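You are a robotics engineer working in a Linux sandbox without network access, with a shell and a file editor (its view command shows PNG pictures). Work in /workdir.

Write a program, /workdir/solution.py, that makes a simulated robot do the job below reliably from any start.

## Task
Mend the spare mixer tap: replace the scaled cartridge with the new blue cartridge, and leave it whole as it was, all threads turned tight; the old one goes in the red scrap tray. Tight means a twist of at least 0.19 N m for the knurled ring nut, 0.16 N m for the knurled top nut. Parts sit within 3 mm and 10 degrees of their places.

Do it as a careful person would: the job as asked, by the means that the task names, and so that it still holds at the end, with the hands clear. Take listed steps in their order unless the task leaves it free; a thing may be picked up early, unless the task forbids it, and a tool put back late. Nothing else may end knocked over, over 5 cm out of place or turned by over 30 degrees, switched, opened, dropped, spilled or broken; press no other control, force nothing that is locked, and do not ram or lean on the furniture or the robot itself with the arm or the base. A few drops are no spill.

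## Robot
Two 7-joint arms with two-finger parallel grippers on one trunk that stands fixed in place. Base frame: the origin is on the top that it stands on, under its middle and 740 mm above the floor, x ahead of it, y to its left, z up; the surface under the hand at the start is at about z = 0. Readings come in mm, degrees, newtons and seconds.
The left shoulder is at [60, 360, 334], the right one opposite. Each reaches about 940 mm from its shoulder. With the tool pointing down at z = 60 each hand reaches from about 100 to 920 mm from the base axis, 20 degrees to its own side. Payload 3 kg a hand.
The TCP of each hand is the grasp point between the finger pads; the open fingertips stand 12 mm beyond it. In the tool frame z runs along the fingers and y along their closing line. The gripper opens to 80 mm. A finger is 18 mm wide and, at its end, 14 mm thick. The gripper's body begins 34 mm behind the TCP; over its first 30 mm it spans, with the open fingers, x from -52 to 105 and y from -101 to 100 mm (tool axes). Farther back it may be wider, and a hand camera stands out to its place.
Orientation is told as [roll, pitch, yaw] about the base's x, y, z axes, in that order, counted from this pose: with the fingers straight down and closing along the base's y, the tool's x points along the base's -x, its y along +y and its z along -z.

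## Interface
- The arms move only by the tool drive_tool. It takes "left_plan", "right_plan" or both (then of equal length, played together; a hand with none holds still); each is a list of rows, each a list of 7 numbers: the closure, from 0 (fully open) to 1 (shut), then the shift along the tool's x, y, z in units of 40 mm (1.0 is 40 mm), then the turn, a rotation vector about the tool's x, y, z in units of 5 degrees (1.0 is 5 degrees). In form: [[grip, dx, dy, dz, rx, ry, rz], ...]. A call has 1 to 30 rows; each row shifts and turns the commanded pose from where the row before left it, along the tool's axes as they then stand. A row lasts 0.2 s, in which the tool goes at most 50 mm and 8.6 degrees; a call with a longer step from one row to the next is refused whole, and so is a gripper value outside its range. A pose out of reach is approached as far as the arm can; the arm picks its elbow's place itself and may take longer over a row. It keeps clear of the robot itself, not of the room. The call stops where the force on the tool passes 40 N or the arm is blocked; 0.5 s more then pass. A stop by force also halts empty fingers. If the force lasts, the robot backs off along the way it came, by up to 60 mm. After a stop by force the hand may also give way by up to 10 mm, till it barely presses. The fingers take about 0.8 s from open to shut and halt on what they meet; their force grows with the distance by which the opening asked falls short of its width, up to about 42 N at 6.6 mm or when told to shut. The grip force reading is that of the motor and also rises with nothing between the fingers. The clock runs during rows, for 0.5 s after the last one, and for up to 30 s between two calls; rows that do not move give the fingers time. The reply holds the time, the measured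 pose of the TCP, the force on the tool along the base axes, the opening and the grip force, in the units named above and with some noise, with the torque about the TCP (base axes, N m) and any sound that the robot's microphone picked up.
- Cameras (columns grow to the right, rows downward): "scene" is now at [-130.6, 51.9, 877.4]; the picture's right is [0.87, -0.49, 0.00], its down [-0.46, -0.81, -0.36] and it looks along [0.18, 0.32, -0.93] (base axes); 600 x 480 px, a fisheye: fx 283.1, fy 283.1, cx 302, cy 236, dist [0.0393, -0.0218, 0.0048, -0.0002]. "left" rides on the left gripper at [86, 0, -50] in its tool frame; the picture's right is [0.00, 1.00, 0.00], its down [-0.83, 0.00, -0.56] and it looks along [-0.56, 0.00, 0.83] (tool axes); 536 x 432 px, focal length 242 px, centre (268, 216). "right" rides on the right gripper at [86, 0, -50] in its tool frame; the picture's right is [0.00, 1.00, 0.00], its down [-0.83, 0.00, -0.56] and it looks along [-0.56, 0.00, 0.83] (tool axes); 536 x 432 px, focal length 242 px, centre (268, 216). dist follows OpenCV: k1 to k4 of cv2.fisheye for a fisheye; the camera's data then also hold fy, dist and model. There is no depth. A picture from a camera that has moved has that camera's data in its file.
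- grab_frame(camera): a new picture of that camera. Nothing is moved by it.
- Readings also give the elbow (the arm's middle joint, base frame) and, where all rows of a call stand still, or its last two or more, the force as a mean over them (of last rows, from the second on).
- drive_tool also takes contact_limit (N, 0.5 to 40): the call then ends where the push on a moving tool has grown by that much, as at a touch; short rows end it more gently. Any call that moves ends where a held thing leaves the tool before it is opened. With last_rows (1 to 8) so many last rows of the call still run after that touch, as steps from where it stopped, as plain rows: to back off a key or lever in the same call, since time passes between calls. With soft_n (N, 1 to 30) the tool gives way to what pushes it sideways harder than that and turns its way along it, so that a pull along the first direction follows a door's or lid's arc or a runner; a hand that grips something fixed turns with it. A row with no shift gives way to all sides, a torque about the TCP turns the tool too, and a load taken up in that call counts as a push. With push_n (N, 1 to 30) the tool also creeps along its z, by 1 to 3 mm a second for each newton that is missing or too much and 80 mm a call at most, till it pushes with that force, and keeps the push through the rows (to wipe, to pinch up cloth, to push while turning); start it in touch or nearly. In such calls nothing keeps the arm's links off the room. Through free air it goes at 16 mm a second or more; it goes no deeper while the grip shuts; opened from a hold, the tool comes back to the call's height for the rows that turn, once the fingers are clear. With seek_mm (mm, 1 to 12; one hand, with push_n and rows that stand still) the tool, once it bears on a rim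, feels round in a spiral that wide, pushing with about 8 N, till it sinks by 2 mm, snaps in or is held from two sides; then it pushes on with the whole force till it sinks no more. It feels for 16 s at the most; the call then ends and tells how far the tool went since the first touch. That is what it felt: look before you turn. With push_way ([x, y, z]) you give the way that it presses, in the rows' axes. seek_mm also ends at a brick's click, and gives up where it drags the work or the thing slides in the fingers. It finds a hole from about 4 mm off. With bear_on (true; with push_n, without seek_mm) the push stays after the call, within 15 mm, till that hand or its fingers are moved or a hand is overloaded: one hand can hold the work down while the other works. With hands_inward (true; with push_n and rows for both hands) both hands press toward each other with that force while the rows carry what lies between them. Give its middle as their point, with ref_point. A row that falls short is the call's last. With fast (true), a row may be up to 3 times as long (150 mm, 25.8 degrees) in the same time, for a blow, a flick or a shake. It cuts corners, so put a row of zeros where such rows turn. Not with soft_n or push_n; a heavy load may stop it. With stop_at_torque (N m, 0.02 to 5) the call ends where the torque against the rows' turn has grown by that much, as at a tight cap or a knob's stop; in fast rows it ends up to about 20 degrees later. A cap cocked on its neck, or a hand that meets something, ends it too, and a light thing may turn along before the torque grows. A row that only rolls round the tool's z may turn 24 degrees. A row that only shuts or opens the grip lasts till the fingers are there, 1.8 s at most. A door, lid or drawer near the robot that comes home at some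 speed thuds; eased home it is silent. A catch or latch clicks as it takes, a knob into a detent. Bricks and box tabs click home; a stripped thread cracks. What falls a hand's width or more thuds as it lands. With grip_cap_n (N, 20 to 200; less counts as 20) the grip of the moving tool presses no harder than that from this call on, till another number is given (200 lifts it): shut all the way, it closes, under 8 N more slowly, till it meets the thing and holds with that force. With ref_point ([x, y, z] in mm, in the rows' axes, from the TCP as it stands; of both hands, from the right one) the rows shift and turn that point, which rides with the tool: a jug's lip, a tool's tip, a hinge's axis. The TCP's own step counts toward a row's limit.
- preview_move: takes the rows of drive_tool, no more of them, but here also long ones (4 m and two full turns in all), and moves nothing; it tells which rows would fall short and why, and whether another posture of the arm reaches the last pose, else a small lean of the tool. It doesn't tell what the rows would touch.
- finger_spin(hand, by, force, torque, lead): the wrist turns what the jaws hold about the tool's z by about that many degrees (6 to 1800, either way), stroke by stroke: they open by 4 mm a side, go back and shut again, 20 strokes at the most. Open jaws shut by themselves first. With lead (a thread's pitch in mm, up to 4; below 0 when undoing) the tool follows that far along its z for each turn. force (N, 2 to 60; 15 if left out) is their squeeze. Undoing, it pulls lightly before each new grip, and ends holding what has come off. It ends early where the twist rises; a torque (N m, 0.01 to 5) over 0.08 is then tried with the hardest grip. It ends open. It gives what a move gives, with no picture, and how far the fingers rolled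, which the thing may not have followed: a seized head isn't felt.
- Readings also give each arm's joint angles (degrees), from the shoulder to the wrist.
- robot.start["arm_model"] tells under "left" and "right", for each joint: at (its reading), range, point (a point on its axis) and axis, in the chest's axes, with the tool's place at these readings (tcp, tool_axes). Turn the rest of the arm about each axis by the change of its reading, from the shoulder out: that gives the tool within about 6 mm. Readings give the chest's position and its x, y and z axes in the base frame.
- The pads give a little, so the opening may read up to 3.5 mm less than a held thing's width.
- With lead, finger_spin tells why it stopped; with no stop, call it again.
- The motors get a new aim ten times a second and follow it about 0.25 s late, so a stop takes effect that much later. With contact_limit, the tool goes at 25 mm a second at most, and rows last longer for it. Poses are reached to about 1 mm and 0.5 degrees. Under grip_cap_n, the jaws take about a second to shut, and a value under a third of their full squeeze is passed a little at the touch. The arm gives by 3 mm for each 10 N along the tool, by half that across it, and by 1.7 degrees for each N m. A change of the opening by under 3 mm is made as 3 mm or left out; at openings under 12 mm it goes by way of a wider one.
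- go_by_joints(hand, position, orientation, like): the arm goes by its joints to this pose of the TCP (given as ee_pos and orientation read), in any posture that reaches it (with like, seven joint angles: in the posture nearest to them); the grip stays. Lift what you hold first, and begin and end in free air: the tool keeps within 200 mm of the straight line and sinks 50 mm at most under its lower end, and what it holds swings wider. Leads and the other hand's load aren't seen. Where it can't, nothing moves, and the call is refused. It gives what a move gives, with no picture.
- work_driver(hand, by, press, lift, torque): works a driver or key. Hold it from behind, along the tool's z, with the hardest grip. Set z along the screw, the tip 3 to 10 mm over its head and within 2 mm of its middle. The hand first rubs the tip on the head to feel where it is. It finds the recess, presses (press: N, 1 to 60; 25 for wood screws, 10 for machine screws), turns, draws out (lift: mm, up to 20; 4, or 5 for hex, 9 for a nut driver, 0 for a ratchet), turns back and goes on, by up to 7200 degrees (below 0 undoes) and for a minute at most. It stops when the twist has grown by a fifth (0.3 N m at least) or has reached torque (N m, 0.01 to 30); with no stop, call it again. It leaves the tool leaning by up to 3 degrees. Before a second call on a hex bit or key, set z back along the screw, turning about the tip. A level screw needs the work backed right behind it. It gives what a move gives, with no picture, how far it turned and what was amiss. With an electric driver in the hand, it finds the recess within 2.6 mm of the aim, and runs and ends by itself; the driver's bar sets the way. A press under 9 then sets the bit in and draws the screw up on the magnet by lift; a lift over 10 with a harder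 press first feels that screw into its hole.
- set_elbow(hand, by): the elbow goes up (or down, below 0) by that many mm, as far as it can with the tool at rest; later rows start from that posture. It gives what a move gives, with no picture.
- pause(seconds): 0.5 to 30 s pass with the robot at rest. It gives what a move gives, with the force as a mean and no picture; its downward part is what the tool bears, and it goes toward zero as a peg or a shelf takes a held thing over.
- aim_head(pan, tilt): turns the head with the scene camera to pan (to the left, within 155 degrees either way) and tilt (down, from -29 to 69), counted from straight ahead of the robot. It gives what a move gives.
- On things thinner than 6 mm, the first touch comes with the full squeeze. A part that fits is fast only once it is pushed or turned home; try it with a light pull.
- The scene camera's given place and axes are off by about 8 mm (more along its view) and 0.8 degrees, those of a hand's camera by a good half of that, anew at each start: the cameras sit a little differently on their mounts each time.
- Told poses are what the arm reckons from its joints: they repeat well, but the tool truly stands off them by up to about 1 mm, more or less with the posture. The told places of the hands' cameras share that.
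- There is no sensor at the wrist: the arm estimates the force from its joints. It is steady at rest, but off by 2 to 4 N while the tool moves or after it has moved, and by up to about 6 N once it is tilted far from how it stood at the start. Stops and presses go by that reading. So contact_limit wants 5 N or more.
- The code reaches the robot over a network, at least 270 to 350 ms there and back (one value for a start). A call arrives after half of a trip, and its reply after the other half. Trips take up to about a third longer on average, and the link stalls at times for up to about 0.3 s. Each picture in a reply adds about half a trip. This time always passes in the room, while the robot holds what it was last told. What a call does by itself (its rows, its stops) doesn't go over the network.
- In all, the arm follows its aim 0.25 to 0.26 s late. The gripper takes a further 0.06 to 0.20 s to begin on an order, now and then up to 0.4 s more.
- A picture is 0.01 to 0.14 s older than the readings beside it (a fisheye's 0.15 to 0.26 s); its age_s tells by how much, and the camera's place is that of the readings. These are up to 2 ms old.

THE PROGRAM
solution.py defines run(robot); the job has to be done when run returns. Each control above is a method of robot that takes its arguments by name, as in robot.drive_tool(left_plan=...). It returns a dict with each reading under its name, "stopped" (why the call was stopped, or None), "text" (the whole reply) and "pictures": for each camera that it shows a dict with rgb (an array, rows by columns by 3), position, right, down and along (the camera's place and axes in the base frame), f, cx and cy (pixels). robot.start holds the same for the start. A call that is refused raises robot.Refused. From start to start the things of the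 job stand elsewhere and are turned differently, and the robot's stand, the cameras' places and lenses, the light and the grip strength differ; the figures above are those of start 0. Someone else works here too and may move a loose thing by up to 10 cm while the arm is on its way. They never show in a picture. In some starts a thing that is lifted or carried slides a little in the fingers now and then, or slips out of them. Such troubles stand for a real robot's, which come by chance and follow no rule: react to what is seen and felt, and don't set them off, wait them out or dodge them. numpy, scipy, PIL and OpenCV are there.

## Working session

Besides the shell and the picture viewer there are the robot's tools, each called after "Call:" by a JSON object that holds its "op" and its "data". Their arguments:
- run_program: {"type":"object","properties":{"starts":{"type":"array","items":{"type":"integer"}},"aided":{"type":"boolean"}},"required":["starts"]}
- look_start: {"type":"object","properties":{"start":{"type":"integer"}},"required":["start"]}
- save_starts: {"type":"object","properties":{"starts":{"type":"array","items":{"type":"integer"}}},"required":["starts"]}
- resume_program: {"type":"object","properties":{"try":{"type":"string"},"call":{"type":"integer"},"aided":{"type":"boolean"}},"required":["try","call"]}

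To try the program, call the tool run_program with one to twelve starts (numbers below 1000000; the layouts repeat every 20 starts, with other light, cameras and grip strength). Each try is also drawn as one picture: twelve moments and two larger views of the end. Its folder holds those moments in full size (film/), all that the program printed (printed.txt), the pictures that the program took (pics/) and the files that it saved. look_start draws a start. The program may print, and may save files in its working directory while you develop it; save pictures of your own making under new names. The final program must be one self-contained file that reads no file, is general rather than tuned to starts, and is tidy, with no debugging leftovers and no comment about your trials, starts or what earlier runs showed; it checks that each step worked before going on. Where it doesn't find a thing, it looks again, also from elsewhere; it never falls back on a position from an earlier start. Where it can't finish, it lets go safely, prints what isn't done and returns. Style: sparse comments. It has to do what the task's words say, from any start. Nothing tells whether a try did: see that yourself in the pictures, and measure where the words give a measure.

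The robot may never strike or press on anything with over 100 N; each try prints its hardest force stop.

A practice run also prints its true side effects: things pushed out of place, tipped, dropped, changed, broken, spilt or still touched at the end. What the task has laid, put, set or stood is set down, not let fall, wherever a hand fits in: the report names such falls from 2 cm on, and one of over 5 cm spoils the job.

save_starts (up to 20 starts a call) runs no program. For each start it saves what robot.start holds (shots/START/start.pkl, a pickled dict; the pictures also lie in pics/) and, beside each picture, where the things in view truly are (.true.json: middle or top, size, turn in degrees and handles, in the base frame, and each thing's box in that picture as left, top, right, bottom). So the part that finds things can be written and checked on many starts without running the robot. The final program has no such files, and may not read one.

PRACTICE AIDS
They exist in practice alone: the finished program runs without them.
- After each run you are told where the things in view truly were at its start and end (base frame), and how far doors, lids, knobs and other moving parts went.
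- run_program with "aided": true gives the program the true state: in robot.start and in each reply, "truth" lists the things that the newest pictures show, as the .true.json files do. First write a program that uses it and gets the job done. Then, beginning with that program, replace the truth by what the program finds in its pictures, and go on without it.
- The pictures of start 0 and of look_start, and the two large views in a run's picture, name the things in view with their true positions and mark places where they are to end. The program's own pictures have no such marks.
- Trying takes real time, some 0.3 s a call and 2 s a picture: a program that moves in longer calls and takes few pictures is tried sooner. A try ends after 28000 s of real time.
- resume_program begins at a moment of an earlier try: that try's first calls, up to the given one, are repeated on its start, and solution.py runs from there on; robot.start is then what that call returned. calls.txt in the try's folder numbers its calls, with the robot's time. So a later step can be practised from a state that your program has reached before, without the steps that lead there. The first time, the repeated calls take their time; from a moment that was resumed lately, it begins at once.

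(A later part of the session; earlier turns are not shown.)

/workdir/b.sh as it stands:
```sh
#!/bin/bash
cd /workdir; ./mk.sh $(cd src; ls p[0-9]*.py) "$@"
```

```bash
cd /workdir && cat nts.py && python nts.py 'runs/042*' 150
```

```text
"""nt.py RUNGLOB: only the notable notes"""
import sys,glob,re
for d in sorted(glob.glob(f'/workdir/runs/{sys.argv[1]}*')):
    try: L=open(d+'/notes.txt').read().split('\n')
    except: continue
    print('==',d[-12:]); last={}; tq=[]
    for l in L:
        w=l.split()
        if len(w)<2: continue
        k=w[1]; show=False
        num=lambda pat:(lambda m: float(m.group(1)) if m else 0)(re.search(pat,l))
        if k in('go','dropped','seek'): show=True
        elif k=='spy':
            sc=[float(x) for x in re.findall(r'(-?\d\.\d\d)p',l)]
            show=num(r'moved(\d+)')>3 or (not sc) or (sc[0]<0.75 and 'old' not in l) or num(r'tilt(\d+)')>2
        elif k in('hold','carry'):
            m=re.search(r'inhand\[(.*?)\] tilt(\d+)',l)
            if m:
                v=[float(x) for x in m.group(1).split()]+[float(m.group(2))]
                if k=='hold': last=v; show=abs(v[0])>1.3 and 'lean0' in l.replace('-0','0') or ' l at' in l
                else: show=max(abs(a-b) for a,b in zip(v,last))>1.6
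        elif k=='down': show=abs(float(w[-1]))>2
        elif k=='lower': show=abs(num(r' h(-?[\d.]+)'))>1.5
        elif k=='standing': show=abs(float(w[-1]))>1
        elif k in('bar','lug'): show=abs(num(r'err (-?\d+)'))>3
        elif k=='tray': show=num(r'shift(\d+)')>9 or float(w[-1])<0.25
        elif k=='torque': tq.append(str(l.count('True')))
        elif k=='choice': show=' 20 ' not in l.replace('[',' ') or 'None' in l
        elif k not in ('axis','press','survey','wood','red','blue'): show=True
        if show: print(' ',re.sub(r'\s+',' ',l).replace('the right tool went since the first touch','went').replace('stopped in row 2 (right hand)','')[:int(sys.argv[2]) if len(sys.argv)>2 else 170])
    print('  T',' '.join(tq))
```

```bash
cd /workdir && python nts.py 042 150 | grep -v "choice.*(20, 15" 
```

```text
== 042_start116
  115 carry top nut r at[370.2 200.4 74.8] lean0 w22.8 inhand[ 0.1 -0.4 8.8] tilt0 
  159 carry dome r at[319. 259.4 81.2] lean0 w50.2 inhand[-0.2 0.3 11.2] tilt0 
  161 down dome 3.4
  241 choice new cartridge 0 [20 15 10 5] None
  243 draw_out new cartridge ((62, 9.5, 0), (20, 15, 10, 5), (np.float64(496.5), 42, 0, 16), (array([180., 50., 62.]), np.int64(225)))
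  259 go False 
  328 carry ring nut r at[280.6 45.3 168.8] lean-0 w46.2 inhand[-1.3 0.4 7.8] tilt0 
  391 lower dome h16.8 d[-0.6 0.7] F[-1.5 0.3 0.5] 
  392 seek dome h0.6 d[-1.9 1.2] F[-1.8 1. 1. ] went: [-1.1, 0.2, 0.2] | : it sank and bears again, or is held from two sides; the commanded pose is now
  T 3 3 3 3
== 042_start141
  366 lower dome h3.2 d[-0.3 0.6] F[0.6 0.2 2.4] 
  367 seek dome h-0.2 d[ 0. -0.6] F[ 0.3 -0.1 1.8] went: [0.1, -1.1, 0.3] | : it sank and bears again, or is held from two sides; the commanded pose is 
  T 3 3 3 3
== 042_start150
  240 lug 180 err -39 0.00
  240 choice new cartridge 0 [20 15 10 5] None
  242 draw_out new cartridge ((62, 9.5, 0), (20, 15, 10, 5), (np.float64(352.5), 0, 0, 16), (array([310., 60., 62.]), np.int64(120)))
  427 lower lever h13.2 d[ 0.6 -0.8] F[ 0. -1.6 -0.6] 
  428 seek lever h0.1 d[ 0.5 -3. ] F[-0.3 -1.8 0.5] went: [-0.2, -2.1, 0.1] | : it sank and bears again, or is held from two sides; the commanded pose i
  T 3 3 3 3
== /042_start96
  114 carry top nut r at[160.6 31.1 75.2] lean-0 w22.8 inhand[-0.4 0.4 8.2] tilt0 
  242 choice new cartridge 0 [20 15 10 5] None
  244 draw_out new cartridge ((62, 9.5, 0), (20, 15, 10, 5), (np.float64(504.0), 42, 0, 16), (array([280., 240., 62.]), np.int64(90)))
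  306 lower new cartridge h28.2 d[ 0. -0.3] F[-1.4 0.1 0.5] 
  307 seek new cartridge h0.7 d[ 0.7 -0.4] F[-1.4 0.6 -0.5] went: [0.2, -0.5, 0.2] | : it sank and bears again, or is held from two sides; the commanded
  435 lower lever h13.4 d[0.9 0.5] F[-1.5 0. 0.7] 
  436 seek lever h0.1 d[0.2 0.4] F[0. 0.6 1.3] went: [-0.4, -0.4, -13.1] | : it sank and bears again, or is held from two sides; the commanded pose is n
  T 3 3 3 3
```

```bash
cd /workdir && ./b.sh dev1.py dev2.py x9.py
```

```text
2023 ../solution.py
```

Call:
{"op": "run_program", "data": {"starts": [151,152,153,154,155,157], "aided": true}}

```text
start 151: the program ran to its end; ended at 1065 s after 735 calls; force stops 1, the hardest at 40 N; side effects: mend worn was dropped, not set down; picture: runs/043_start151/film.png
truly, at the start (base frame, mm): blue cartridge middle [164.0, 231.0, 36.0], turned 19.0 degrees; loose chrome lever middle [282.0, 85.0, 125.0], turned -90.0 degrees; chrome dome middle [282.0, 45.0, 103.0], turned -90.0 degrees; knurled top nut middle [282.0, 45.0, 141.0], turned -90.0 degrees; mend scrap top [282.0, 285.0, 4.0], turned -90.0 degrees; tap leaflet middle [625.0, 74.0, 133.0], turned -90.0 degrees; vent tube middle [462.0, -93.0, 51.0], turned 90.0 degrees; vent tube middle [462.0, -155.0, 51.0], turned 90.0 degrees; vent tube middle [462.0, -217.0, 51.0], turned 90.0 degrees; vent stand middle [462.0, -155.0, 23.0], turned -90.0 degrees; pan support middle [347.0, 600.0, 22.0], turned -70.0 degrees; green baby bottle middle [357.0, -100.0, 55.0], turned -70.0 degrees; red scrap tray middle [282.0, 285.0, 13.0], turned -90.0 degrees; yellow baby bottle middle [357.0, -183.0, 55.0], turned -50.0 degrees
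truly, at the end (base frame, mm): blue cartridge middle [280.0, 45.0, 107.0], turned -91.0 degrees; loose chrome lever middle [447.0, 36.0, 8.0], turned 157.0 degrees; knurled ring nut middle [161.0, 60.0, 8.0], turned -57.0 degrees; chrome dome middle [371.0, 110.0, 14.0], turned 15.0 degrees; knurled top nut middle [200.0, 120.0, 8.0], turned 7.0 degrees; scaled cartridge middle [505.0, 75.0, 17.0], turned 37.0 degrees; mend scrap top [282.0, 285.0, 4.0], turned -90.0 degrees; yellow hood middle [247.0, -93.0, 23.0], turned 90.0 degrees; green baby bottle middle [357.0, -100.0, 55.0], turned -70.0 degrees; yellow baby bottle middle [357.0, -183.0, 55.0], turned -50.0 degrees; pink collar middle [247.0, -171.0, 10.0], turned 90.0 degrees; vent tube middle [462.0, -155.0, 51.0], turned 90.0 degrees; red scrap tray middle [282.0, 285.0, 13.0], turned -90.0 degrees; vent stand middle [462.0, -155.0, 23.0], turned -90.0 degrees; vent tube middle [462.0, -217.0, 51.0], turned 90.0 degrees; teat middle [247.0, -249.0, 19.0], turned 90.0 degrees
The tap is mended.

start 152: the program ran to its end; ended at 1342 s after 889 calls; force stops 1, the hardest at 40 N; side effects: none; picture: runs/043_start152/film.png
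truly, at the start (base frame, mm): blue cartridge middle [126.0, 199.0, 36.0], turned -144.0 degrees; loose chrome lever middle [282.0, 85.0, 125.0], turned -90.0 degrees; chrome dome middle [282.0, 45.0, 103.0], turned -90.0 degrees; knurled top nut middle [282.0, 45.0, 141.0], turned -90.0 degrees; mend scrap top [254.0, 230.0, 4.0], turned 167.0 degrees; vent tube middle [462.0, -93.0, 51.0], turned 90.0 degrees; vent tube middle [462.0, -155.0, 51.0], turned 90.0 degrees; tap leaflet middle [609.0, 141.0, 133.0], turned -93.0 degrees; vent tube middle [462.0, -217.0, 51.0], turned 90.0 degrees; vent stand middle [462.0, -155.0, 23.0], turned -90.0 degrees; green baby bottle middle [357.0, -100.0, 55.0], turned -70.0 degrees; yellow baby bottle middle [357.0, -183.0, 55.0], turned -50.0 degrees; red scrap tray middle [254.0, 230.0, 13.0], turned 167.0 degrees; yellow hood middle [247.0, -93.0, 23.0], turned 90.0 degrees; pan support middle [347.0, 600.0, 22.0], turned -70.0 degrees
truly, at the end (base frame, mm): blue cartridge middle [280.0, 45.0, 107.0], turned -89.0 degrees; loose chrome lever middle [418.0, 13.0, 8.0], turned 135.0 degrees; knurled ring nut middle [171.0, 80.0, 8.0], turned -90.0 degrees; chrome dome middle [381.0, 130.0, 14.0], turned 135.0 degrees; knurled top nut middle [328.0, -28.0, 12.0], turned -142.0 degrees; scaled cartridge middle [388.0, 242.0, 16.0], turned 90.0 degrees; mend scrap top [254.0, 230.0, 4.0], turned 167.0 degrees; yellow hood middle [247.0, -93.0, 23.0], turned 90.0 degrees; green baby bottle middle [357.0, -100.0, 55.0], turned -70.0 degrees; red scrap tray middle [254.0, 230.0, 13.0], turned 167.0 degrees; yellow baby bottle middle [357.0, -183.0, 55.0], turned -50.0 degrees; pink collar middle [247.0, -171.0, 10.0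], turned 90.0 degrees; teat middle [247.0, -249.0, 19.0], turned 90.0 degrees; tap leaflet middle [609.0, 141.0, 133.0], turned -93.0 degrees; green hood middle [247.0, -327.0, 23.0], turned 90.0 degrees
The tap is mended.

start 153: the program ran to its end; ended at 560 s after 357 calls; force stops 11, the hardest at 106 N; side effects: none; picture: runs/043_start153/film.png
truly, at the start (base frame, mm): loose chrome lever middle [282.0, 385.0, 125.0], turned -90.0 degrees; chrome dome middle [282.0, 345.0, 103.0], turned -90.0 degrees; knurled top nut middle [282.0, 345.0, 141.0], turned -90.0 degrees; mend scrap top [282.0, 585.0, 4.0], turned -90.0 degrees; vent tube middle [462.0, 83.0, 51.0], turned 90.0 degrees; tap leaflet middle [512.0, 494.0, 133.0], turned -75.0 degrees; vent tube middle [462.0, 145.0, 51.0], turned 90.0 degrees; baby bottle leaflet middle [631.0, -105.0, 133.0], turned -90.0 degrees; vent tube middle [462.0, 207.0, 51.0], turned 90.0 degrees; yellow baby bottle middle [357.0, 117.0, 55.0], turned -50.0 degrees; vent stand middle [462.0, 145.0, 23.0], turned -90.0 degrees; green baby bottle middle [357.0, 200.0, 55.0], turned -70.0 degrees; bottle holder middle [357.0, -105.0, 16.0], turned -90.0 degrees; green hood middle [247.0, -27.0, 23.0], turned 90.0 degrees; teat middle [247.0, 51.0, 19.0], turned 90.0 degrees; red scrap tray middle [282.0, 585.0, 13.0], turned -90.0 degrees
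truly, at the end (base frame, mm): blue cartridge middle [202.0, 632.0, 36.0], turned -118.0 degrees; loose chrome lever middle [280.0, 385.0, 123.0], turned -86.0 degrees; chrome dome middle [282.0, 345.0, 103.0], turned -90.0 degrees; knurled top nut middle [282.0, 345.0, 145.0], turned 101.0 degrees; mend scrap top [282.0, 585.0, 4.0], turned -90.0 degrees; red scrap tray middle [282.0, 585.0, 13.0], turned -90.0 degrees; coffee pot ring middle [172.0, 910.0, 6.0], turned 90.0 degrees; tap leaflet middle [512.0, 494.0, 133.0], turned -75.0 degrees; baby bottle leaflet middle [631.0, -105.0, 133.0], turned -90.0 degrees; pink baby bottle middle [357.0, -330.0, 55.0], turned -90.0 degrees; bottle holder middle [357.0, -105.0, 16.0], turned -90.0 degrees; vent tube middle [462.0, 83.0, 51.0], turned 90.0 degrees
The tap is mended.

start 154: the program ran to its end; ended at 1158 s after 745 calls; force stops 1, the hardest at 40 N; side effects: mend worn was dropped, not set down; mend lever was dropped, not set down; mend cartridge was dropped, not set down; picture: runs/043_start154/film.png
truly, at the start (base frame, mm): blue cartridge middle [178.0, 169.0, 36.0], turned -108.0 degrees; loose chrome lever middle [282.0, 85.0, 125.0], turned -90.0 degrees; chrome dome middle [282.0, 45.0, 103.0], turned -90.0 degrees; knurled top nut middle [282.0, 45.0, 141.0], turned -90.0 degrees; mend scrap top [282.0, 285.0, 4.0], turned -90.0 degrees; vent tube middle [462.0, -93.0, 51.0], turned 90.0 degrees; tap leaflet middle [559.0, 195.0, 133.0], turned -106.0 degrees; vent tube middle [462.0, -155.0, 51.0], turned 90.0 degrees; green baby bottle middle [357.0, -100.0, 55.0], turned -70.0 degrees; pan support middle [347.0, 600.0, 22.0], turned -70.0 degrees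; vent tube middle [462.0, -217.0, 51.0], turned 90.0 degrees; vent stand middle [462.0, -155.0, 23.0], turned -90.0 degrees; yellow baby bottle middle [357.0, -183.0, 55.0], turned -50.0 degrees; yellow hood middle [247.0, -93.0, 23.0], turned 90.0 degrees; red scrap tray middle [282.0, 285.0, 13.0], turned -90.0 degrees
truly, at the end (base frame, mm): blue cartridge middle [281.0, 45.0, 107.0], turned -89.0 degrees; loose chrome lever middle [100.0, 124.0, 8.0], turned -120.0 degrees; knurled ring nut middle [146.0, 114.0, 8.0], turned 124.0 degrees; chrome dome middle [385.0, 270.0, 14.0], turned 76.0 degrees; knurled top nut middle [140.0, 60.0, 8.0], turned -31.0 degrees; scaled cartridge middle [296.0, 157.0, 19.0], turned 5.0 degrees; mend scrap top [272.0, 316.0, 4.0], turned -72.0 degrees; yellow hood middle [247.0, -93.0, 23.0], turned 90.0 degrees; green baby bottle middle [357.0, -100.0, 55.0], turned -70.0 degrees; vent tube middle [462.0, -93.0, 51.0], turned 90.0 degrees; yellow baby bottle middle [357.0, -183.0, 55.0], turned -50.0 degrees; pink collar middle [247.0, -171.0, 10.0], turned 90.0 degrees; vent stand middle [462.0, -155.0, 23.0], turned -90.0 degrees; tap leaflet middle [559.0, 195.0, 133.0], turned -106.0 degrees; red scrap tray middle [272.0, 316.0, 13.0], turned -72.0 degrees; vent tube middle [462.0, -217.0, 51.0], turned 90.0 degrees
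The tap is mended.

start 155: the program ran to its end; ended at 538 s after 359 calls; force stops 1, the hardest at 40 N; side effects: mend worn was dropped, not set down; picture: runs/043_start155/film.png
truly, at the start (base frame, mm): blue cartridge middle [332.0, 225.0, 36.0], turned -28.0 degrees; loose chrome lever middle [282.0, 135.0, 125.0], turned -90.0 degrees; chrome dome middle [282.0, 95.0, 103.0], turned -90.0 degrees; knurled top nut middle [282.0, 95.0, 141.0], turned -90.0 degrees; mend scrap top [282.0, 335.0, 4.0], turned -90.0 degrees; vent tube middle [462.0, -43.0, 51.0], turned 90.0 degrees; vent tube middle [462.0, -105.0, 51.0], turned 90.0 degrees; tap leaflet middle [612.0, 122.0, 133.0], turned -90.0 degrees; vent tube middle [462.0, -167.0, 51.0], turned 90.0 degrees; green baby bottle middle [357.0, -50.0, 55.0], turned -70.0 degrees; vent stand middle [462.0, -105.0, 23.0], turned -90.0 degrees; yellow baby bottle middle [357.0, -133.0, 55.0], turned -50.0 degrees; pan support middle [347.0, 650.0, 22.0], turned -70.0 degrees; red scrap tray middle [282.0, 335.0, 13.0], turned -90.0 degrees; yellow hood middle [247.0, -43.0, 23.0], turned 90.0 degrees; coffee pot ring middle [172.0, 660.0, 6.0], turned 90.0 degrees
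truly, at the end (base frame, mm): blue cartridge middle [334.0, 225.0, 36.0], turned -28.0 degrees; loose chrome lever middle [156.0, 82.0, 8.0], turned -15.0 degrees; knurled top nut middle [195.0, 72.0, 24.0], turned 96.0 degrees; scaled cartridge middle [301.0, 241.0, 36.0], turned -103.0 degrees; mend scrap top [282.0, 336.0, 4.0], turned -90.0 degrees; red scrap tray middle [282.0, 336.0, 13.0], turned -90.0 degrees; yellow hood middle [247.0, -43.0, 23.0], turned 90.0 degrees; green baby bottle middle [357.0, -50.0, 55.0], turned -70.0 degrees; tap leaflet middle [612.0, 122.0, 133.0], turned -90.0 degrees; coffee pot ring middle [172.0, 660.0, 6.0], turned 90.0 degrees; pan support middle [347.0, 650.0, 22.0], turned -70.0 degrees; pink collar middle [247.0, -121.0, 10.0], turned 90.0 degrees
~~~~~~~~^^^^^^^^^^^^^^^^^^^^^^^^^^^^^^^^^^^^^^^^^
  File "solution.py", line 772, in room
    return np.min(points[..., 2] - np.where(under > 0, under, -12.0), axis=-1)
           ~~~~~~^^^^^^^^^^^^^^^^^^^^^^^^^^^^^^^^^^^^^^^^^^^^^^^^^^^^^^^^^^^^^
    return _wrapreduction(a, np.minimum, 'min', axis, None, out,
                          keepdims=keepdims, initial=initial, where=where)
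    return ufunc.reduce(obj, axis, dtype, out, **passkwargs)
           ~~~~~~~~~~~~^^^^^^^^^^^^^^^^^^^^^^^^^^^^^^^^^^^^^
ValueError: zero-size array to reduction operation minimum which has no identity

start 157: the program ran to its end; ended at 786 s after 474 calls; force stops 0; side effects: mend worn was dropped, not set down; picture: runs/043_start157/film.png
truly, at the start (base frame, mm): blue cartridge middle [162.0, 236.0, 36.0], turned -117.0 degrees; loose chrome lever middle [282.0, 85.0, 125.0], turned -90.0 degrees; chrome dome middle [282.0, 45.0, 103.0], turned -90.0 degrees; knurled top nut middle [282.0, 45.0, 141.0], turned -90.0 degrees; mend scrap top [282.0, 285.0, 4.0], turned -90.0 degrees; vent tube middle [462.0, -93.0, 51.0], turned 90.0 degrees; tap leaflet middle [532.0, 187.0, 133.0], turned -100.0 degrees; vent tube middle [462.0, -155.0, 51.0], turned 90.0 degrees; vent tube middle [462.0, -217.0, 51.0], turned 90.0 degrees; green baby bottle middle [357.0, -100.0, 55.0], turned -70.0 degrees; vent stand middle [462.0, -155.0, 23.0], turned -90.0 degrees; yellow baby bottle middle [357.0, -183.0, 55.0], turned -50.0 degrees; pan support middle [347.0, 600.0, 22.0], turned -70.0 degrees
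truly, at the end (base frame, mm): blue cartridge middle [280.0, 45.0, 107.0], turned -89.0 degrees; loose chrome lever middle [128.0, 31.0, 8.0], turned 74.0 degrees; knurled ring nut middle [417.0, 118.0, 20.0], turned 121.0 degrees; chrome dome middle [150.0, 129.0, 14.0], turned -178.0 degrees; knurled top nut middle [389.0, 35.0, 8.0], turned -41.0 degrees; scaled cartridge middle [381.0, 109.0, 17.0], turned -152.0 degrees; mend scrap top [282.0, 285.0, 4.0], turned -90.0 degrees; yellow hood middle [247.0, -93.0, 23.0], turned 90.0 degrees; yellow baby bottle middle [357.0, -183.0, 55.0], turned -50.0 degrees; pink collar middle [247.0, -171.0, 10.0], turned 90.0 degrees; tap leaflet middle [536.0, 188.0, 133.0], turned -100.0 degrees; red scrap tray middle [282.0, 285.0, 13.0], turned -90.0 degrees; teat middle [247.0, -249.0, 19.0], turned 90.0 degrees; green hood middle [247.0, -327.0, 23.0], turned 90.0 degrees
The tap is mended.
```

```bash
cd /workdir; for d in runs/043*; do echo == $d; grep -E "^[0-9]+ (dropped|OK|FAIL|plan|handover|go|draw_out)" $d/notes.txt | sed -E 's/np\.(float|int)64//g; s/ +/ /g' | cut -c1-170; done; tail -25 runs/043_start155/printed.txt | head -20
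```

```text
== runs/043_start151
115 dropped top nut r at[331. 92.7 176.7] lean0 w0.0 inhand[-91.8 65.7 168.5] tilt0 
153 OK top nut (array([397., 184., 8.]), -136.0, 0)
168 dropped lever r at[387.6 52.1 137.4] lean-0 w0.0 inhand[ 18. -12.2 129.3] tilt0 
204 OK lever (array([386.4 , 30.71, 8. ]), -121.0, 0)
218 dropped dome r at[184.4 85.7 147.7] lean0 w0.0 inhand[ 94.3 74.6 133.6] tilt180 
252 OK dome (array([ 95., 166., 14.]), 157.0, 180)
284 dropped ring nut r at[282.2 45.2 173. ] lean-0 w0.0 inhand[ 0.5 0.1 69. ] tilt0 
310 OK ring nut (array([170., 80., 8.]), -57.0, 0)
326 dropped old cartridge r at[291.2 146.5 157.4] lean0 w0.0 inhand[ -34.3 -221.2 140.9] tilt90 
352 draw_out old cartridge ((17.3, 34.6, -8), (20, 15, 10, 5), ((-1.3575443500218558), 15, 0, 16), (array([180. , 150. , 17.3]), (135)))
425 FAIL old cartridge the old cartridge was not found [147.96 115.96 0. 302.97] (array([504.1, 76.2, 17. ]), 37.0, 90)
450 OK ring nut (array([161., 60., 8.]), -57.0, 0)
462 plan dome 180 right -0.0 7.6 0 [ 9.2 -31.32 0. 155.34 95.08 82.29 -129.36] [ 9.14 -31.37 0. 155.38 95.01 82.31 -39.3 ]
479 handover 50.8 51.2 [-6. -0.9 -0.7] [-2.2 0.4 0. ]
554 OK dome (array([371., 110., 14.]), 15.0, 0)
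580 OK lever (array([410.18, 51.63, 8. ]), 157.0, 0)
620 OK top nut (array([200., 120., 8.]), 7.0, 0)
650 dropped new cartridge r at[163.1 233. 134.1] lean-15 w0.0 inhand[ 15. -15.2 97.5] tilt0 
733 OK new cartridge (array([281.5 , 44.97, 149. ]), -91.0, 0)
== runs/043_start152
120 dropped top nut r at[281.9 44.5 177.5] lean0 w0.0 inhand[-0.2 -0.3 32.5] tilt0 
128 FAIL top nut the top nut was missed [281.9 44.5 0. 0. ] (array([282., 45., 145.]), -39.0, 0)
143 dropped lever r at[320.5 46.4 172.3] lean-0 w0.0 inhand[ 30.2 -23.8 44.3] tilt12 
190 OK lever (array([390.72, 40.28, 8. ]), 135.0, 0)
205 dropped dome r at[281.3 44.5 180.1] lean-0 w0.0 inhand[-0.8 4.3 67.1] tilt17 
229 OK dome (array([385., 130., 14.]), 136.0, 0)
263 dropped ring nut r at[281.5 45.1 172.6] lean-0 w0.0 inhand[-0.4 -0. 68.6] tilt0 
287 OK ring nut (array([170., 80., 8.]), -93.0, 0)
305 dropped old cartridge r at[275.7 134.7 154.6] lean0 w0.0 inhand[ 27.9 62.7 136.7] tilt90 
331 draw_out old cartridge ((35.5, 46, 6.5), (20, 15, 10, 5), ((538.2409112002665), 15, 0, 16), (array([370. , 200. , 35.5]), (330)))
369 draw_out old cartridge ((35.5, 46, 6.5), (20, 15, 10, 5), ((149.21483273954908), 0, 0, 16), (array([380. , 220. , 35.5]), (75)))
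406 draw_out old cartridge ((17.3, 34.6, -8), (20, 15, 10, 5), ((212.90402425740194), 0, 0, 16), (array([360. , 230. , 17.3]), (180)))
442 draw_out old cartridge ((17.3, 34.6, -8), (20, 15, 10, 5), ((0.01647565343198247), 0, 0, 16), (array([360. , 240. , 17.3]), (0)))
464 draw_out old cartridge ((17.3, 34.6, -8), (20, 15, 10, 5), ((180.6423715284898), 0, 0, 16), (array([360. , 230. , 17.3]), (180)))
498 draw_out old cartridge ((17.3, 34.6, -8), (20, 15, 10, 5), ((-0.44812629420067535), 0, 0, 16), (array([360. , 240. , 17.3]), (0)))
520 draw_out old cartridge ((17.3, 34.6, -8), (20, 15, 10, 5), ((-0.02670586997858597), 0, 0, 16), (array([360. , 240. , 17.3]), (0)))
569 draw_out old cartridge ((17.3, 34.6, -8), (20, 15, 10, 5), ((-1.236538850986752), 0, 0, 16), (array([360. , 240. , 17.3]), (0)))
591 draw_out old cartridge ((17.3, 34.6, -8), (20, 15, 10, 5), ((-0.724966822464745), 0, 0, 16), (array([360. , 240. , 17.3]), (0)))
638 draw_out old cartridge ((17.3, 34.6, -8), (20, 15, 10, 5), ((-0.4466226987927233), 0, 0, 16), (array([360. , 240. , 17.3]), (0)))
660 draw_out old cartridge ((17.3, 34.6, -8), (20, 15, 10, 5), ((-0.3121938419138295), 0, 0, 16), (array([360. , 240. , 17.3]), (0)))
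707 draw_out old cartridge ((17.3, 34.6, -8), (20, 15, 10, 5), ((-1.1418047378273468), 0, 0, 16), (array([360. , 240. , 17.3]), (0)))
714 FAIL old cartridge the old cartridge lies where it cannot be taken [368.29 240.6 0. -1.14] (array([386.5, 242. , 16. ]), 90.0, 90)
738 OK ring nut (array([171., 80., 8.]), -90.0, 0)
761 OK dome (array([381., 130., 14.]), 135.0, 0)
784 OK lever (array([389.72, 41.28, 8. ]), 135.0, 0)
813 dropped new cartridge r at[139.8 188.9 134.8] lean-0 w0.0 inhand[-19.1 -2.5 98.8] tilt0 
887 OK new cartridge (array([282.5 , 45.03, 149. ]), -89.0, 1)
== runs/043_start153
122 dropped top nut r at[257.4 319. 205.6] lean-0 w0.0 inhand[ 22.8 -27.4 60.7] tilt0 
134 FAIL top nut the top nut was missed [257.4 319. 0. 0. ] (array([282., 345., 145.]), -13.0, 0)
149 dropped lever r at[281.3 344.7 263. ] lean0 w0.0 inhand[ 0.1 -0.1 140. ] tilt5 
184 FAIL lever the lever was missed [282.02 344.99 135.2 94.7 ] (array([282.09, 345.05, 123. ]), -87.0, 5)
194 FAIL dome the dome was missed [282.02 344.99 89. 179.97] (array([282., 345., 103.]), -90.0, 0)
200 FAIL ring nut the ring nut was missed None None
206 FAIL old cartridge the old cartridge was missed [282.02 344.99 71. 179.97] None
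244 dropped new cartridge l at[227.6 494.7 176.2] lean30 w0.0 inhand[-71.2 39. 121.1] tilt0 
292 go False stopped in row 2 (left hand): the force on the tool passed its limit at 106 N (the readings are from after the stop); the commanded pose is now the me
296 go False stopped in row 2 (left hand): the force on the tool passed its limit at 40 N (the readings are from after the stop); the commanded pose is now the mea
301 go False stopped in row 2 (left hand): the force on the tool passed its limit at 40 N (the readings are from after the stop); the commanded pose is now the mea
305 go False stopped in row 2 (left hand): the force on the tool passed its limit at 74 N (the readings are from after the stop); the commanded pose is now the mea
310 go False stopped in row 2 (left hand): the force on the tool passed its limit at 40 N (the readings are from after the stop); the commanded pose is now the mea
314 go False stopped in row 2 (left hand): the force on the tool passed its limit at 40 N (the readings are from after the stop); the commanded pose is now the mea
319 go False stopped in row 2 (left hand): the force on the tool passed its limit at 40 N (the readings are from after the stop); the commanded pose is now the mea
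323 go False stopped in row 2 (left hand): the force on the tool passed its limit at 40 N (the readings are from after the stop); the commanded pose is now the mea
352 go False stopped in row 2 (left hand): the force on the tool passed its limit at 40 N (the readings are from after the stop); the commanded pose is now the mea
353 FAIL new cartridge the arm keeps being stopped on its way None (array([203.39, 632.44, 36. ]), -112.0, 0)
== runs/043_start154
114 dropped top nut r at[282. 45.8 177.3] lean0 w0.0 inhand[ 0.6 -0.4 32.3] tilt0 
140 OK top nut (array([180., 220., 8.]), 0.0, 0)
155 dropped lever r at[204.1 75.5 160.2] lean-0 w0.0 inhand[ 37.6 12. 140.2] tilt12 
190 OK lever (array([242.85, 68.49, 20. ]), 5.0, 12)
203 dropped dome r at[369.9 200. 124.3] lean0 w0.0 inhand[ -1.8 1.3 110.3] tilt0 
234 OK dome (array([372., 201., 14.]), -75.0, 0)
270 dropped ring nut r at[370.1 289.4 99.2] lean0 w0.0 inhand[-12.7 7.7 91.2] tilt180 
289 OK ring nut (array([355., 289., 8.]), -127.0, 180)
306 dropped old cartridge r at[286.4 243.5 146. ] lean0 w0.0 inhand[ 45. -99.5 123.2] tilt77 
324 FAIL old cartridge the old cartridge lies where it cannot be taken [357.2 146.54 0. 87.85] (array([358.84, 161.51, 23. ]), 174.0, 77)
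339 plan ring nut 180 right 0.1 89.7 0 [ 9.13 -31.23 0. 155.38 95.14 82.44 -129.48] [ 9.16 -31.28 0. 155.42 95.11 82.36 -39.45]
357 handover 45.8 45.8 [-0.7 1.6 -4.4] [-1.1 1. -3.4]
429 OK ring nut (array([150., 111., 8.]), 127.0, 0)
459 OK dome (array([385., 270., 14.]), 76.0, 0)
461 draw_out lever ((14, 20, 45), (20, 15, 10, 5), ((349.51200634147074), 0, 0, 16), (array([ 90., 140., 14.]), (225)))
480 draw_out lever ((14, 20, 45), (20, 15, 10, 5), ((348.498474345517), 0, 0, 16), (array([ 90., 140., 14.]), (225)))
544 OK lever (array([80. , 89.36, 8. ]), -120.0, 0)
581 OK top nut (array([140., 60., 8.]), -31.0, 0)
611 dropped new cartridge r at[282.5 46. 164.3] lean-0 w0.0 inhand[ 49. 97.6 147.1] tilt90 
646 plan new cartridge 90 right -0.0 0.1 30 [ 30.95 -49.56 0. 155.05 68.79 41.37 61.97] [ 31.02 -49.55 0. 155.04 68.77 41.3 61.83]
662 handover 24.8 36.8 [-1.9 2.8 -3.4] [-3.1 1. -2.3]
743 OK new cartridge (array([282.5 , 44.03, 150. ]), -89.0, 1)
== runs/043_start155
116 dropped top nut r at[281.7 95.2 177.1] lean0 w0.0 inhand[ 0. -0.3 32.1] tilt0 
124 FAIL top nut the top nut was missed [281.7 95.2 0. 0. ] (array([282., 95., 145.]), -87.0, 0)
139 dropped lever r at[187.2 68. 147.8] lean-0 w0.0 inhand[ 6.7 -5.2 139.8] tilt0 
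176 OK lever (array([194.64, 71.65, 8. ]), -15.0, 0)
191 dropped dome r at[232.5 129.1 179.9] lean0 w0.0 inhand[-45.6 -10. 55.8] tilt41 
221 dropped dome r at[419.3 220.2 26.1] lean-0 w23.1 inhand[70.8 -2. 12. ] tilt0 stopped in row 5 (right hand): the held thing left the tool; the commanded pose is now th
253 OK dome (array([359., 183., 14.]), 153.0, 0)
283 dropped ring nut r at[316. 108.3 172.6] lean-0 w0.0 inhand[-31.3 19.1 68.5] tilt0 
308 OK ring nut (array([399., 102., 8.]), -139.0, 0)
324 dropped old cartridge r at[285.6 292.8 145.5] lean0 w0.0 inhand[ 41.4 -35.9 109.5] tilt0 
== runs/043_start157
116 dropped top nut r at[282.9 46. 177.6] lean0 w0.0 inhand[-0.8 1.2 32.6] tilt0 
124 FAIL top nut the top nut was missed [282.9 46. 0. 0. ] (array([282., 45., 145.]), -33.0, 0)
139 dropped lever r at[283. 45.2 172.1] lean0 w0.0 inhand[-1.5 -0.1 44.1] tilt12 
185 OK lever (array([168.28, 59.28, 8. ]), 45.0, 0)
202 dropped dome r at[282.6 45.3 180.3] lean0 w0.0 inhand[ 0.3 0.8 76.3] tilt0 
227 OK dome (array([149., 128., 14.]), -177.0, 0)
262 dropped ring nut r at[300.5 77.7 173. ] lean-0 w0.0 inhand[-102.2 69.6 152.4] tilt39 
289 OK ring nut (array([417., 117., 20.]), 121.0, 39)
305 dropped old cartridge r at[290.5 201.9 150.5] lean-0 w0.0 inhand[ 46. -123.4 132.9] tilt90 
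323 FAIL old cartridge the old cartridge lies where it cannot be taken [372.5 125.94 0. 297.96] (array([381.7 , 107.68, 17. ]), -152.0, 90)
324 FAIL ring nut the ring nut lies where it cannot be taken [418.73 115.4 0. 0. ] (array([417., 118., 20.]), 121.0, 40)
348 OK dome (array([150., 129., 14.]), -178.0, 0)
372 OK lever (array([139.03, 69.45, 8. ]), 74.0, 0)
405 dropped new cartridge r at[198.9 196.4 138.1] lean-15 w0.0 inhand[ 11.2 -10.5 102.7] tilt0 
472 OK new cartridge (array([282.5, 44. , 149. ]), -90.0, 0)
~~~~~~~~^^^^^^^^^^^^^^^^^^^^^^^^^^^^^^^^^^^^^^^^^
  File "solution.py", line 772, in room
    return np.min(points[..., 2] - np.where(under > 0, under, -12.0), axis=-1)
           ~~~~~~^^^^^^^^^^^^^^^^^^^^^^^^^^^^^^^^^^^^^^^^^^^^^^^^^^^^^^^^^^^^^
    return _wrapreduction(a, np.minimum, 'min', axis, None, out,
                          keepdims=keepdims, initial=initial, where=where)
    return ufunc.reduce(obj, axis, dtype, out, **passkwargs)
           ~~~~~~~~~~~~^^^^^^^^^^^^^^^^^^^^^^^^^^^^^^^^^^^^^
ValueError: zero-size array to reduction operation minimum which has no identity
```

```bash
cd /workdir && cat lg.py; python lg.py 043_start153 0 400 'stop|force' | cut -c1-230 | head -40
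```

```text
"""lg.py RUNDIR [from to] [filter]: compact call log"""
import sys,pickle,glob,numpy as np,re
np.set_printoptions(suppress=True,precision=1,linewidth=200)
def load(n):
    d=sorted(glob.glob(f'/workdir/runs/*{n}*'))[-1] if not n.startswith('/') else n
    return d,pickle.load(open(d+'/log.pkl','rb'))
SH={'blue cartridge':'new','loose chrome lever':'lev','chrome dome':'dome','knurled top nut':'nut','red scrap tray':'tray','knurled ring nut':'ring'}
def short(n):
    return SH.get(n) or ('ring' if 'ring' in n and 'nut' in n else 'old' if 'cartridge' in n else None)
def extra(r): return ' | '.join(l for l in r['text'].split('\n') if l and not l.startswith(('left_','right_','chest','head','clock','left joints','right joints','stops so')))
def line(i,e,tr=True):
    r=e.get('reply',{}); st='/'.join(s for s in e['stack'] if s not in('mend','drive','<listcomp>','<genexpr>','call'))[-62:]
    if e['call']=='grab_frame':
        return f"{i} LOOK {st} "+(' '.join(f"{short(t['name'])}{np.array(t['centre']).astype(int)}y{t['yaw']:.0f}t{t['tilt']}" for t in r.get('truth',[]) if short(t['name']) and 'centre' in t) if tr else '')
    if e['call']=='preview_move': return f"{i} prev {st} {'NO' if 'fall short' in r['text'] else 'ok'}"
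    s='left' if 'left_plan' in e['kw'] or e['kw'].get('hand')=='left' else 'right'
    if 'clock' not in r: return f"{i} {e['call']} {st} refused"
    g=lambda k:np.array(r[f'{s}_{k}'])
    return f"{i} {r['clock']:.0f}s {s[0]} {st} {g('ee_pos')} y{g('orientation')[2]:.0f} w{g('opening'):.1f} F{np.round(g('wrist_force')).astype(int)} T{g('torque')[2]:.2f} {'STOP ' if r['stopped'] else ''}{extra(r)[:110]}"
if __name__=='__main__':
    d,D=load(sys.argv[1]); L=D['log']
    a,b=(int(sys.argv[2]),int(sys.argv[3])) if len(sys.argv)>3 else (-12,0)
    if a<0: a,b=len(L)+a,len(L)+b
    for i in range(max(a,0),min(b,len(L))):
        l=line(i,L[i])
        if len(sys.argv)<5 or re.search(sys.argv[4],l): print(l)
86 121s r job/feel_tap/standing:top nut/feel/move/_slip [281.6 344.9 160.4] y-20 w0.0 F[-1  0  0] T0.02 STOP stopped in row 9 (right hand): the force on the tool changed by as much as was asked; the commanded pose now l
129 215s r e:top nut/fell_on_tap:top nut/standing:top nut/feel/move/_slip [282.1 345.1 164.4] y-20 w0.0 F[-1  0  2] T-0.01 STOP stopped in row 6 (right hand): the force on the tool changed by as much as was asked; the commanded po
150 253s r /remove:lever/fell_on_tap:lever/standing:lever/feel/move/_slip [281.7 344.9 163.9] y90 w16.0 F[-2 -1  2] T0.11 STOP stopped in row 23 (right hand): the force on the tool changed by as much as was asked; the commanded po
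191 310s r bda>:dome/remove:dome/lift_off:dome/seize:dome/feel/move/_slip [282.6 346.1 138. ] y-20 w65.0 F[0 1 0] T-0.02 STOP stopped in row 11 (right hand): the force on the tool changed by as much as was asked; the commanded pos
196 316s r /remove:ring nut/unscrew:ring nut/regrip:ring nut/settle/_slip [283.4 349.5 135.9] y-20 w57.8 F[-1  0  3] T-0.04 STOP stopped in row 5 (right hand): the force on the tool passed its limit at 42 N (the readings are from 
197 318s r /remove:ring nut/unscrew:ring nut/regrip:ring nut/settle/_slip [284.1 351.5 134.7] y-20 w58.0 F[-2  0  4] T-0.12 STOP stopped in row 4 (right hand): the force on the tool passed its limit at 42 N (the readings are from 
203 333s r rap/lift_off:old cartridge/seize:old cartridge/feel/move/_slip [282.8 345.8 139.2] y-20 w38.8 F[1 0 0] T0.05 STOP stopped in row 10 (right hand): the force on the tool changed by as much as was asked; the commanded pose
291 441s l tridge/fit_on:new cartridge/arrives/follow/_slip:new cartridge [282.8 344.9 199. ] y52 w25.3 F[0 1 6] T0.25 STOP stopped in row 2 (left hand): the force on the tool passed its limit at 106 N (the readings are from after
295 449s l tridge/fit_on:new cartridge/arrives/follow/_slip:new cartridge [281.5 344.8 199.4] y53 w25.1 F[-1  1  0] T0.19 STOP stopped in row 2 (left hand): the force on the tool passed its limit at 40 N (the readings are from aft
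300 459s l tridge/fit_on:new cartridge/arrives/follow/_slip:new cartridge [283.1 344.5 199.4] y-6 w25.3 F[0 1 1] T0.38 STOP stopped in row 2 (left hand): the force on the tool passed its limit at 40 N (the readings are from after 
304 468s l tridge/fit_on:new cartridge/arrives/follow/_slip:new cartridge [283.3 344.7 199. ] y-6 w25.3 F[1 0 4] T0.37 STOP stopped in row 2 (left hand): the force on the tool passed its limit at 74 N (the readings are from after 
309 476s l tridge/fit_on:new cartridge/arrives/follow/_slip:new cartridge [281.3 345.2 199.6] y41 w24.9 F[-1  0  0] T0.27 STOP stopped in row 2 (left hand): the force on the tool passed its limit at 40 N (the readings are from aft
313 484s l tridge/fit_on:new cartridge/arrives/follow/_slip:new cartridge [283.9 344.5 199.5] y41 w25.1 F[-1  1  0] T0.19 STOP stopped in row 2 (left hand): the force on the tool passed its limit at 40 N (the readings are from aft
318 495s l tridge/fit_on:new cartridge/arrives/follow/_slip:new cartridge [281.8 345.6 199.7] y-49 w24.9 F[1 1 1] T0.20 STOP stopped in row 2 (left hand): the force on the tool passed its limit at 40 N (the readings are from after
322 506s l tridge/fit_on:new cartridge/arrives/follow/_slip:new cartridge [282.7 344.7 199.7] y-49 w25.1 F[0 2 0] T0.17 STOP stopped in row 2 (left hand): the force on the tool passed its limit at 40 N (the readings are from after
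330 523s l cartridge/set_down:new cartridge/feel/move/_slip:new cartridge [198.2 631.2  48.1] y30 w24.9 F[-1  0  1] T0.20 STOP stopped in row 12 (left hand): the force on the tool changed by as much as was asked; the commanded pos
351 552s l tridge/fit_on:new cartridge/arrives/follow/_slip:new cartridge [282.9 345.3 199.8] y52 w24.9 F[0 2 0] T0.18 STOP stopped in row 2 (left hand): the force on the tool passed its limit at 40 N (the readings are from after 
```

```bash
cd /workdir && python lg.py 043_start152 112 129 | cut -c1-200; echo; python lg.py 043_start154 112 128 | cut -c1-200; grep -E "^(11[0-9]|12[0-9]) " runs/043_start152/notes.txt
```

```text
112 195s r lambda>:top nut/remove:top nut/unscrew:top nut/feel/move/_slip [281.5  44.8 169.3] y-127 w22.6 F[-2 -3  1] T-0.23 
113 LOOK p nut/remove:top nut/unscrew:top nut/hold:top nut/note:top nut new[126 199  36]y-144t0 lev[282  85 123]y-90t4 dome[282  45 103]y-90t0 nut[282  45 162]y53t1 old[281  45 107]y-90t0 tray[254 230
114 197s r a>:top nut/remove:top nut/clear_tap:top nut/move/_slip:top nut [281.5  44.6 172.6] y-127 w22.6 F[-2 -2  0] T-0.25 
115 199s r lambda>:top nut/remove:top nut/clear_tap:top nut/_slip:top nut [281.6  44.1 172. ] y102 w22.6 F[ 0 -1  2] T-0.09 
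116 prev a>:top nut/remove:top nut/lay_aside:top nut/arrives/course/can ok
117 202s r /remove:top nut/lay_aside:top nut/arrives/follow/_slip:top nut [281.8  44.5 177.5] y142 w33.6 F[-2 -2  2] T0.03 
118 204s r /remove:top nut/lay_aside:top nut/arrives/follow/_slip:top nut [281.9  44.5 177.5] y142 w0.0 F[-2 -2  2] T0.02 
119 LOOK ambda>:top nut/remove:top nut/fell_on_tap:top nut/note:top nut new[126 199  36]y-144t0 lev[282  85 123]y-90t4 dome[282  45 103]y-90t0 nut[282  45 145]y-39t0 tray[254 230  13]y167t0
120 206s r p nut/fell_on_tap:top nut/standing:top nut/over_tap/move/_slip [281.9  44.5 177.5] y142 w0.0 F[-2 -2  2] T0.02 
121 207s r ve:top nut/fell_on_tap:top nut/standing:top nut/over_tap/_slip [281.9  44.5 177.5] y142 w0.0 F[-2 -2  2] T0.03 
122 208s r e:top nut/fell_on_tap:top nut/standing:top nut/feel/move/_slip [281.9  44.6 166.7] y142 w0.0 F[-1 -2  3] T-0.04 
123 210s r e:top nut/fell_on_tap:top nut/standing:top nut/feel/move/_slip [281.8  45.  164.3] y142 w0.0 F[-1 -1  4] T-0.06 STOP stopped in row 5 (right hand): the force on the tool changed by as much 
124 211s r remove:top nut/fell_on_tap:top nut/standing:top nut/move/_slip [282.2  45.2 179.2] y142 w0.0 F[-1 -1  3] T-0.05 
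125 214s r <lambda>:top nut/remove:top nut/unscrew:top nut/over_tap/_slip [281.9  44.8 179.3] y-31 w35.0 F[-2 -2  1] T-0.01 
126 217s r nut/remove:top nut/unscrew:top nut/regrip:top nut/settle/_slip [281.3  45.  147.3] y-31 w35.0 F[0 0 3] T-0.10 
127 222s r move:top nut/unscrew:top nut/regrip:top nut/shut:top nut/_slip [279.9  43.8 148. ] y-31 w26.8 F[-5 -6  6] T-0.12 
128 224s r job:top nut/_try:top nut/move/_slip [281.2  45.  199.7] y-31 w22.8 F[-1 -1  1] T-0.20 

112 195s r /remove:top nut/lay_aside:top nut/arrives/follow/_slip:top nut [282.   45.8 177.3] y59 w0.0 F[-1  0  0] T-0.28 
113 LOOK ambda>:top nut/remove:top nut/fell_on_tap:top nut/note:top nut new[178 169  36]y-108t0 lev[282  85 123]y-90t4 dome[282  45 103]y-90t0 nut[282  45 145]y-111t0 tray[282 285  13]y-90t0
114 196s r p nut/fell_on_tap:top nut/standing:top nut/over_tap/move/_slip [282.   45.8 177.3] y59 w0.0 F[-1  0  0] T-0.27 
115 197s r ve:top nut/fell_on_tap:top nut/standing:top nut/over_tap/_slip [282.   45.8 177.3] y59 w0.0 F[-1  0  0] T-0.26 
116 199s r e:top nut/fell_on_tap:top nut/standing:top nut/feel/move/_slip [281.4  45.3 167.2] y59 w0.0 F[0 0 1] T-0.01 
117 201s r e:top nut/fell_on_tap:top nut/standing:top nut/feel/move/_slip [281.5  45.3 164.5] y59 w0.0 F[ 0 -1  1] T-0.21 STOP stopped in row 6 (right hand): the force on the tool changed by as much a
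118 202s r remove:top nut/fell_on_tap:top nut/standing:top nut/move/_slip [282.1  45.3 179.1] y59 w0.0 F[ 0 -1 -2] T-0.23 
119 204s r <lambda>:top nut/remove:top nut/unscrew:top nut/over_tap/_slip [282.4  44.8 179.5] y-31 w35.0 F[ 0  0 -2] T-0.24 
120 206s r nut/remove:top nut/unscrew:top nut/regrip:top nut/settle/_slip [281.6  45.6 147.7] y-31 w35.0 F[-1  0  1] T-0.12 
121 208s r move:top nut/unscrew:top nut/regrip:top nut/shut:top nut/_slip [281.7  45.7 147. ] y-31 w23.1 F[-1  0  1] T-0.19 
122 209s r :top nut/<lambda>:top nut/remove:top nut/unscrew:top nut/_slip [281.5  45.6 147.4] y-3 w23.4 F[-1  0  0] T-0.12 STOP stopped in row 3 (right hand): the force on the tool passed its limit at
123 211s r :top nut/<lambda>:top nut/remove:top nut/unscrew:top nut/_slip [281.4  45.2 150.3] y-3 w23.4 F[-1 -1 -3] T-0.23 
124 212s r lambda>:top nut/remove:top nut/unscrew:top nut/feel/move/_slip [281.6  45.2 164.2] y-3 w23.4 F[ 0  0 -1] T-0.15 
125 LOOK p nut/remove:top nut/unscrew:top nut/hold:top nut/note:top nut new[178 169  36]y-108t0 lev[282  85 123]y-89t4 dome[282  45 103]y-90t0 nut[282  45 161]y-108t0 old[281  45 107]y-89t0 tray[282 2
126 214s r a>:top nut/remove:top nut/clear_tap:top nut/move/_slip:top nut [281.4  45.4 172. ] y-3 w23.4 F[ 0 -1 -2] T-0.19 
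127 prev :top nut/parking:top nut/free_place:top nut/reaches/course/can ok
114 hold top nut r at[281.5  44.8 169.3] lean-0 w22.6 inhand[0.5 0.3 7.3] tilt1 
120 dropped top nut r at[281.9  44.5 177.5] lean0 w0.0 inhand[-0.2 -0.3 32.5] tilt0 
124 standing top nut 3.9
128 FAIL top nut the top nut was missed [281.9  44.5   0.    0. ] (array([282.,  45., 145.]), -39.0, 0)
```

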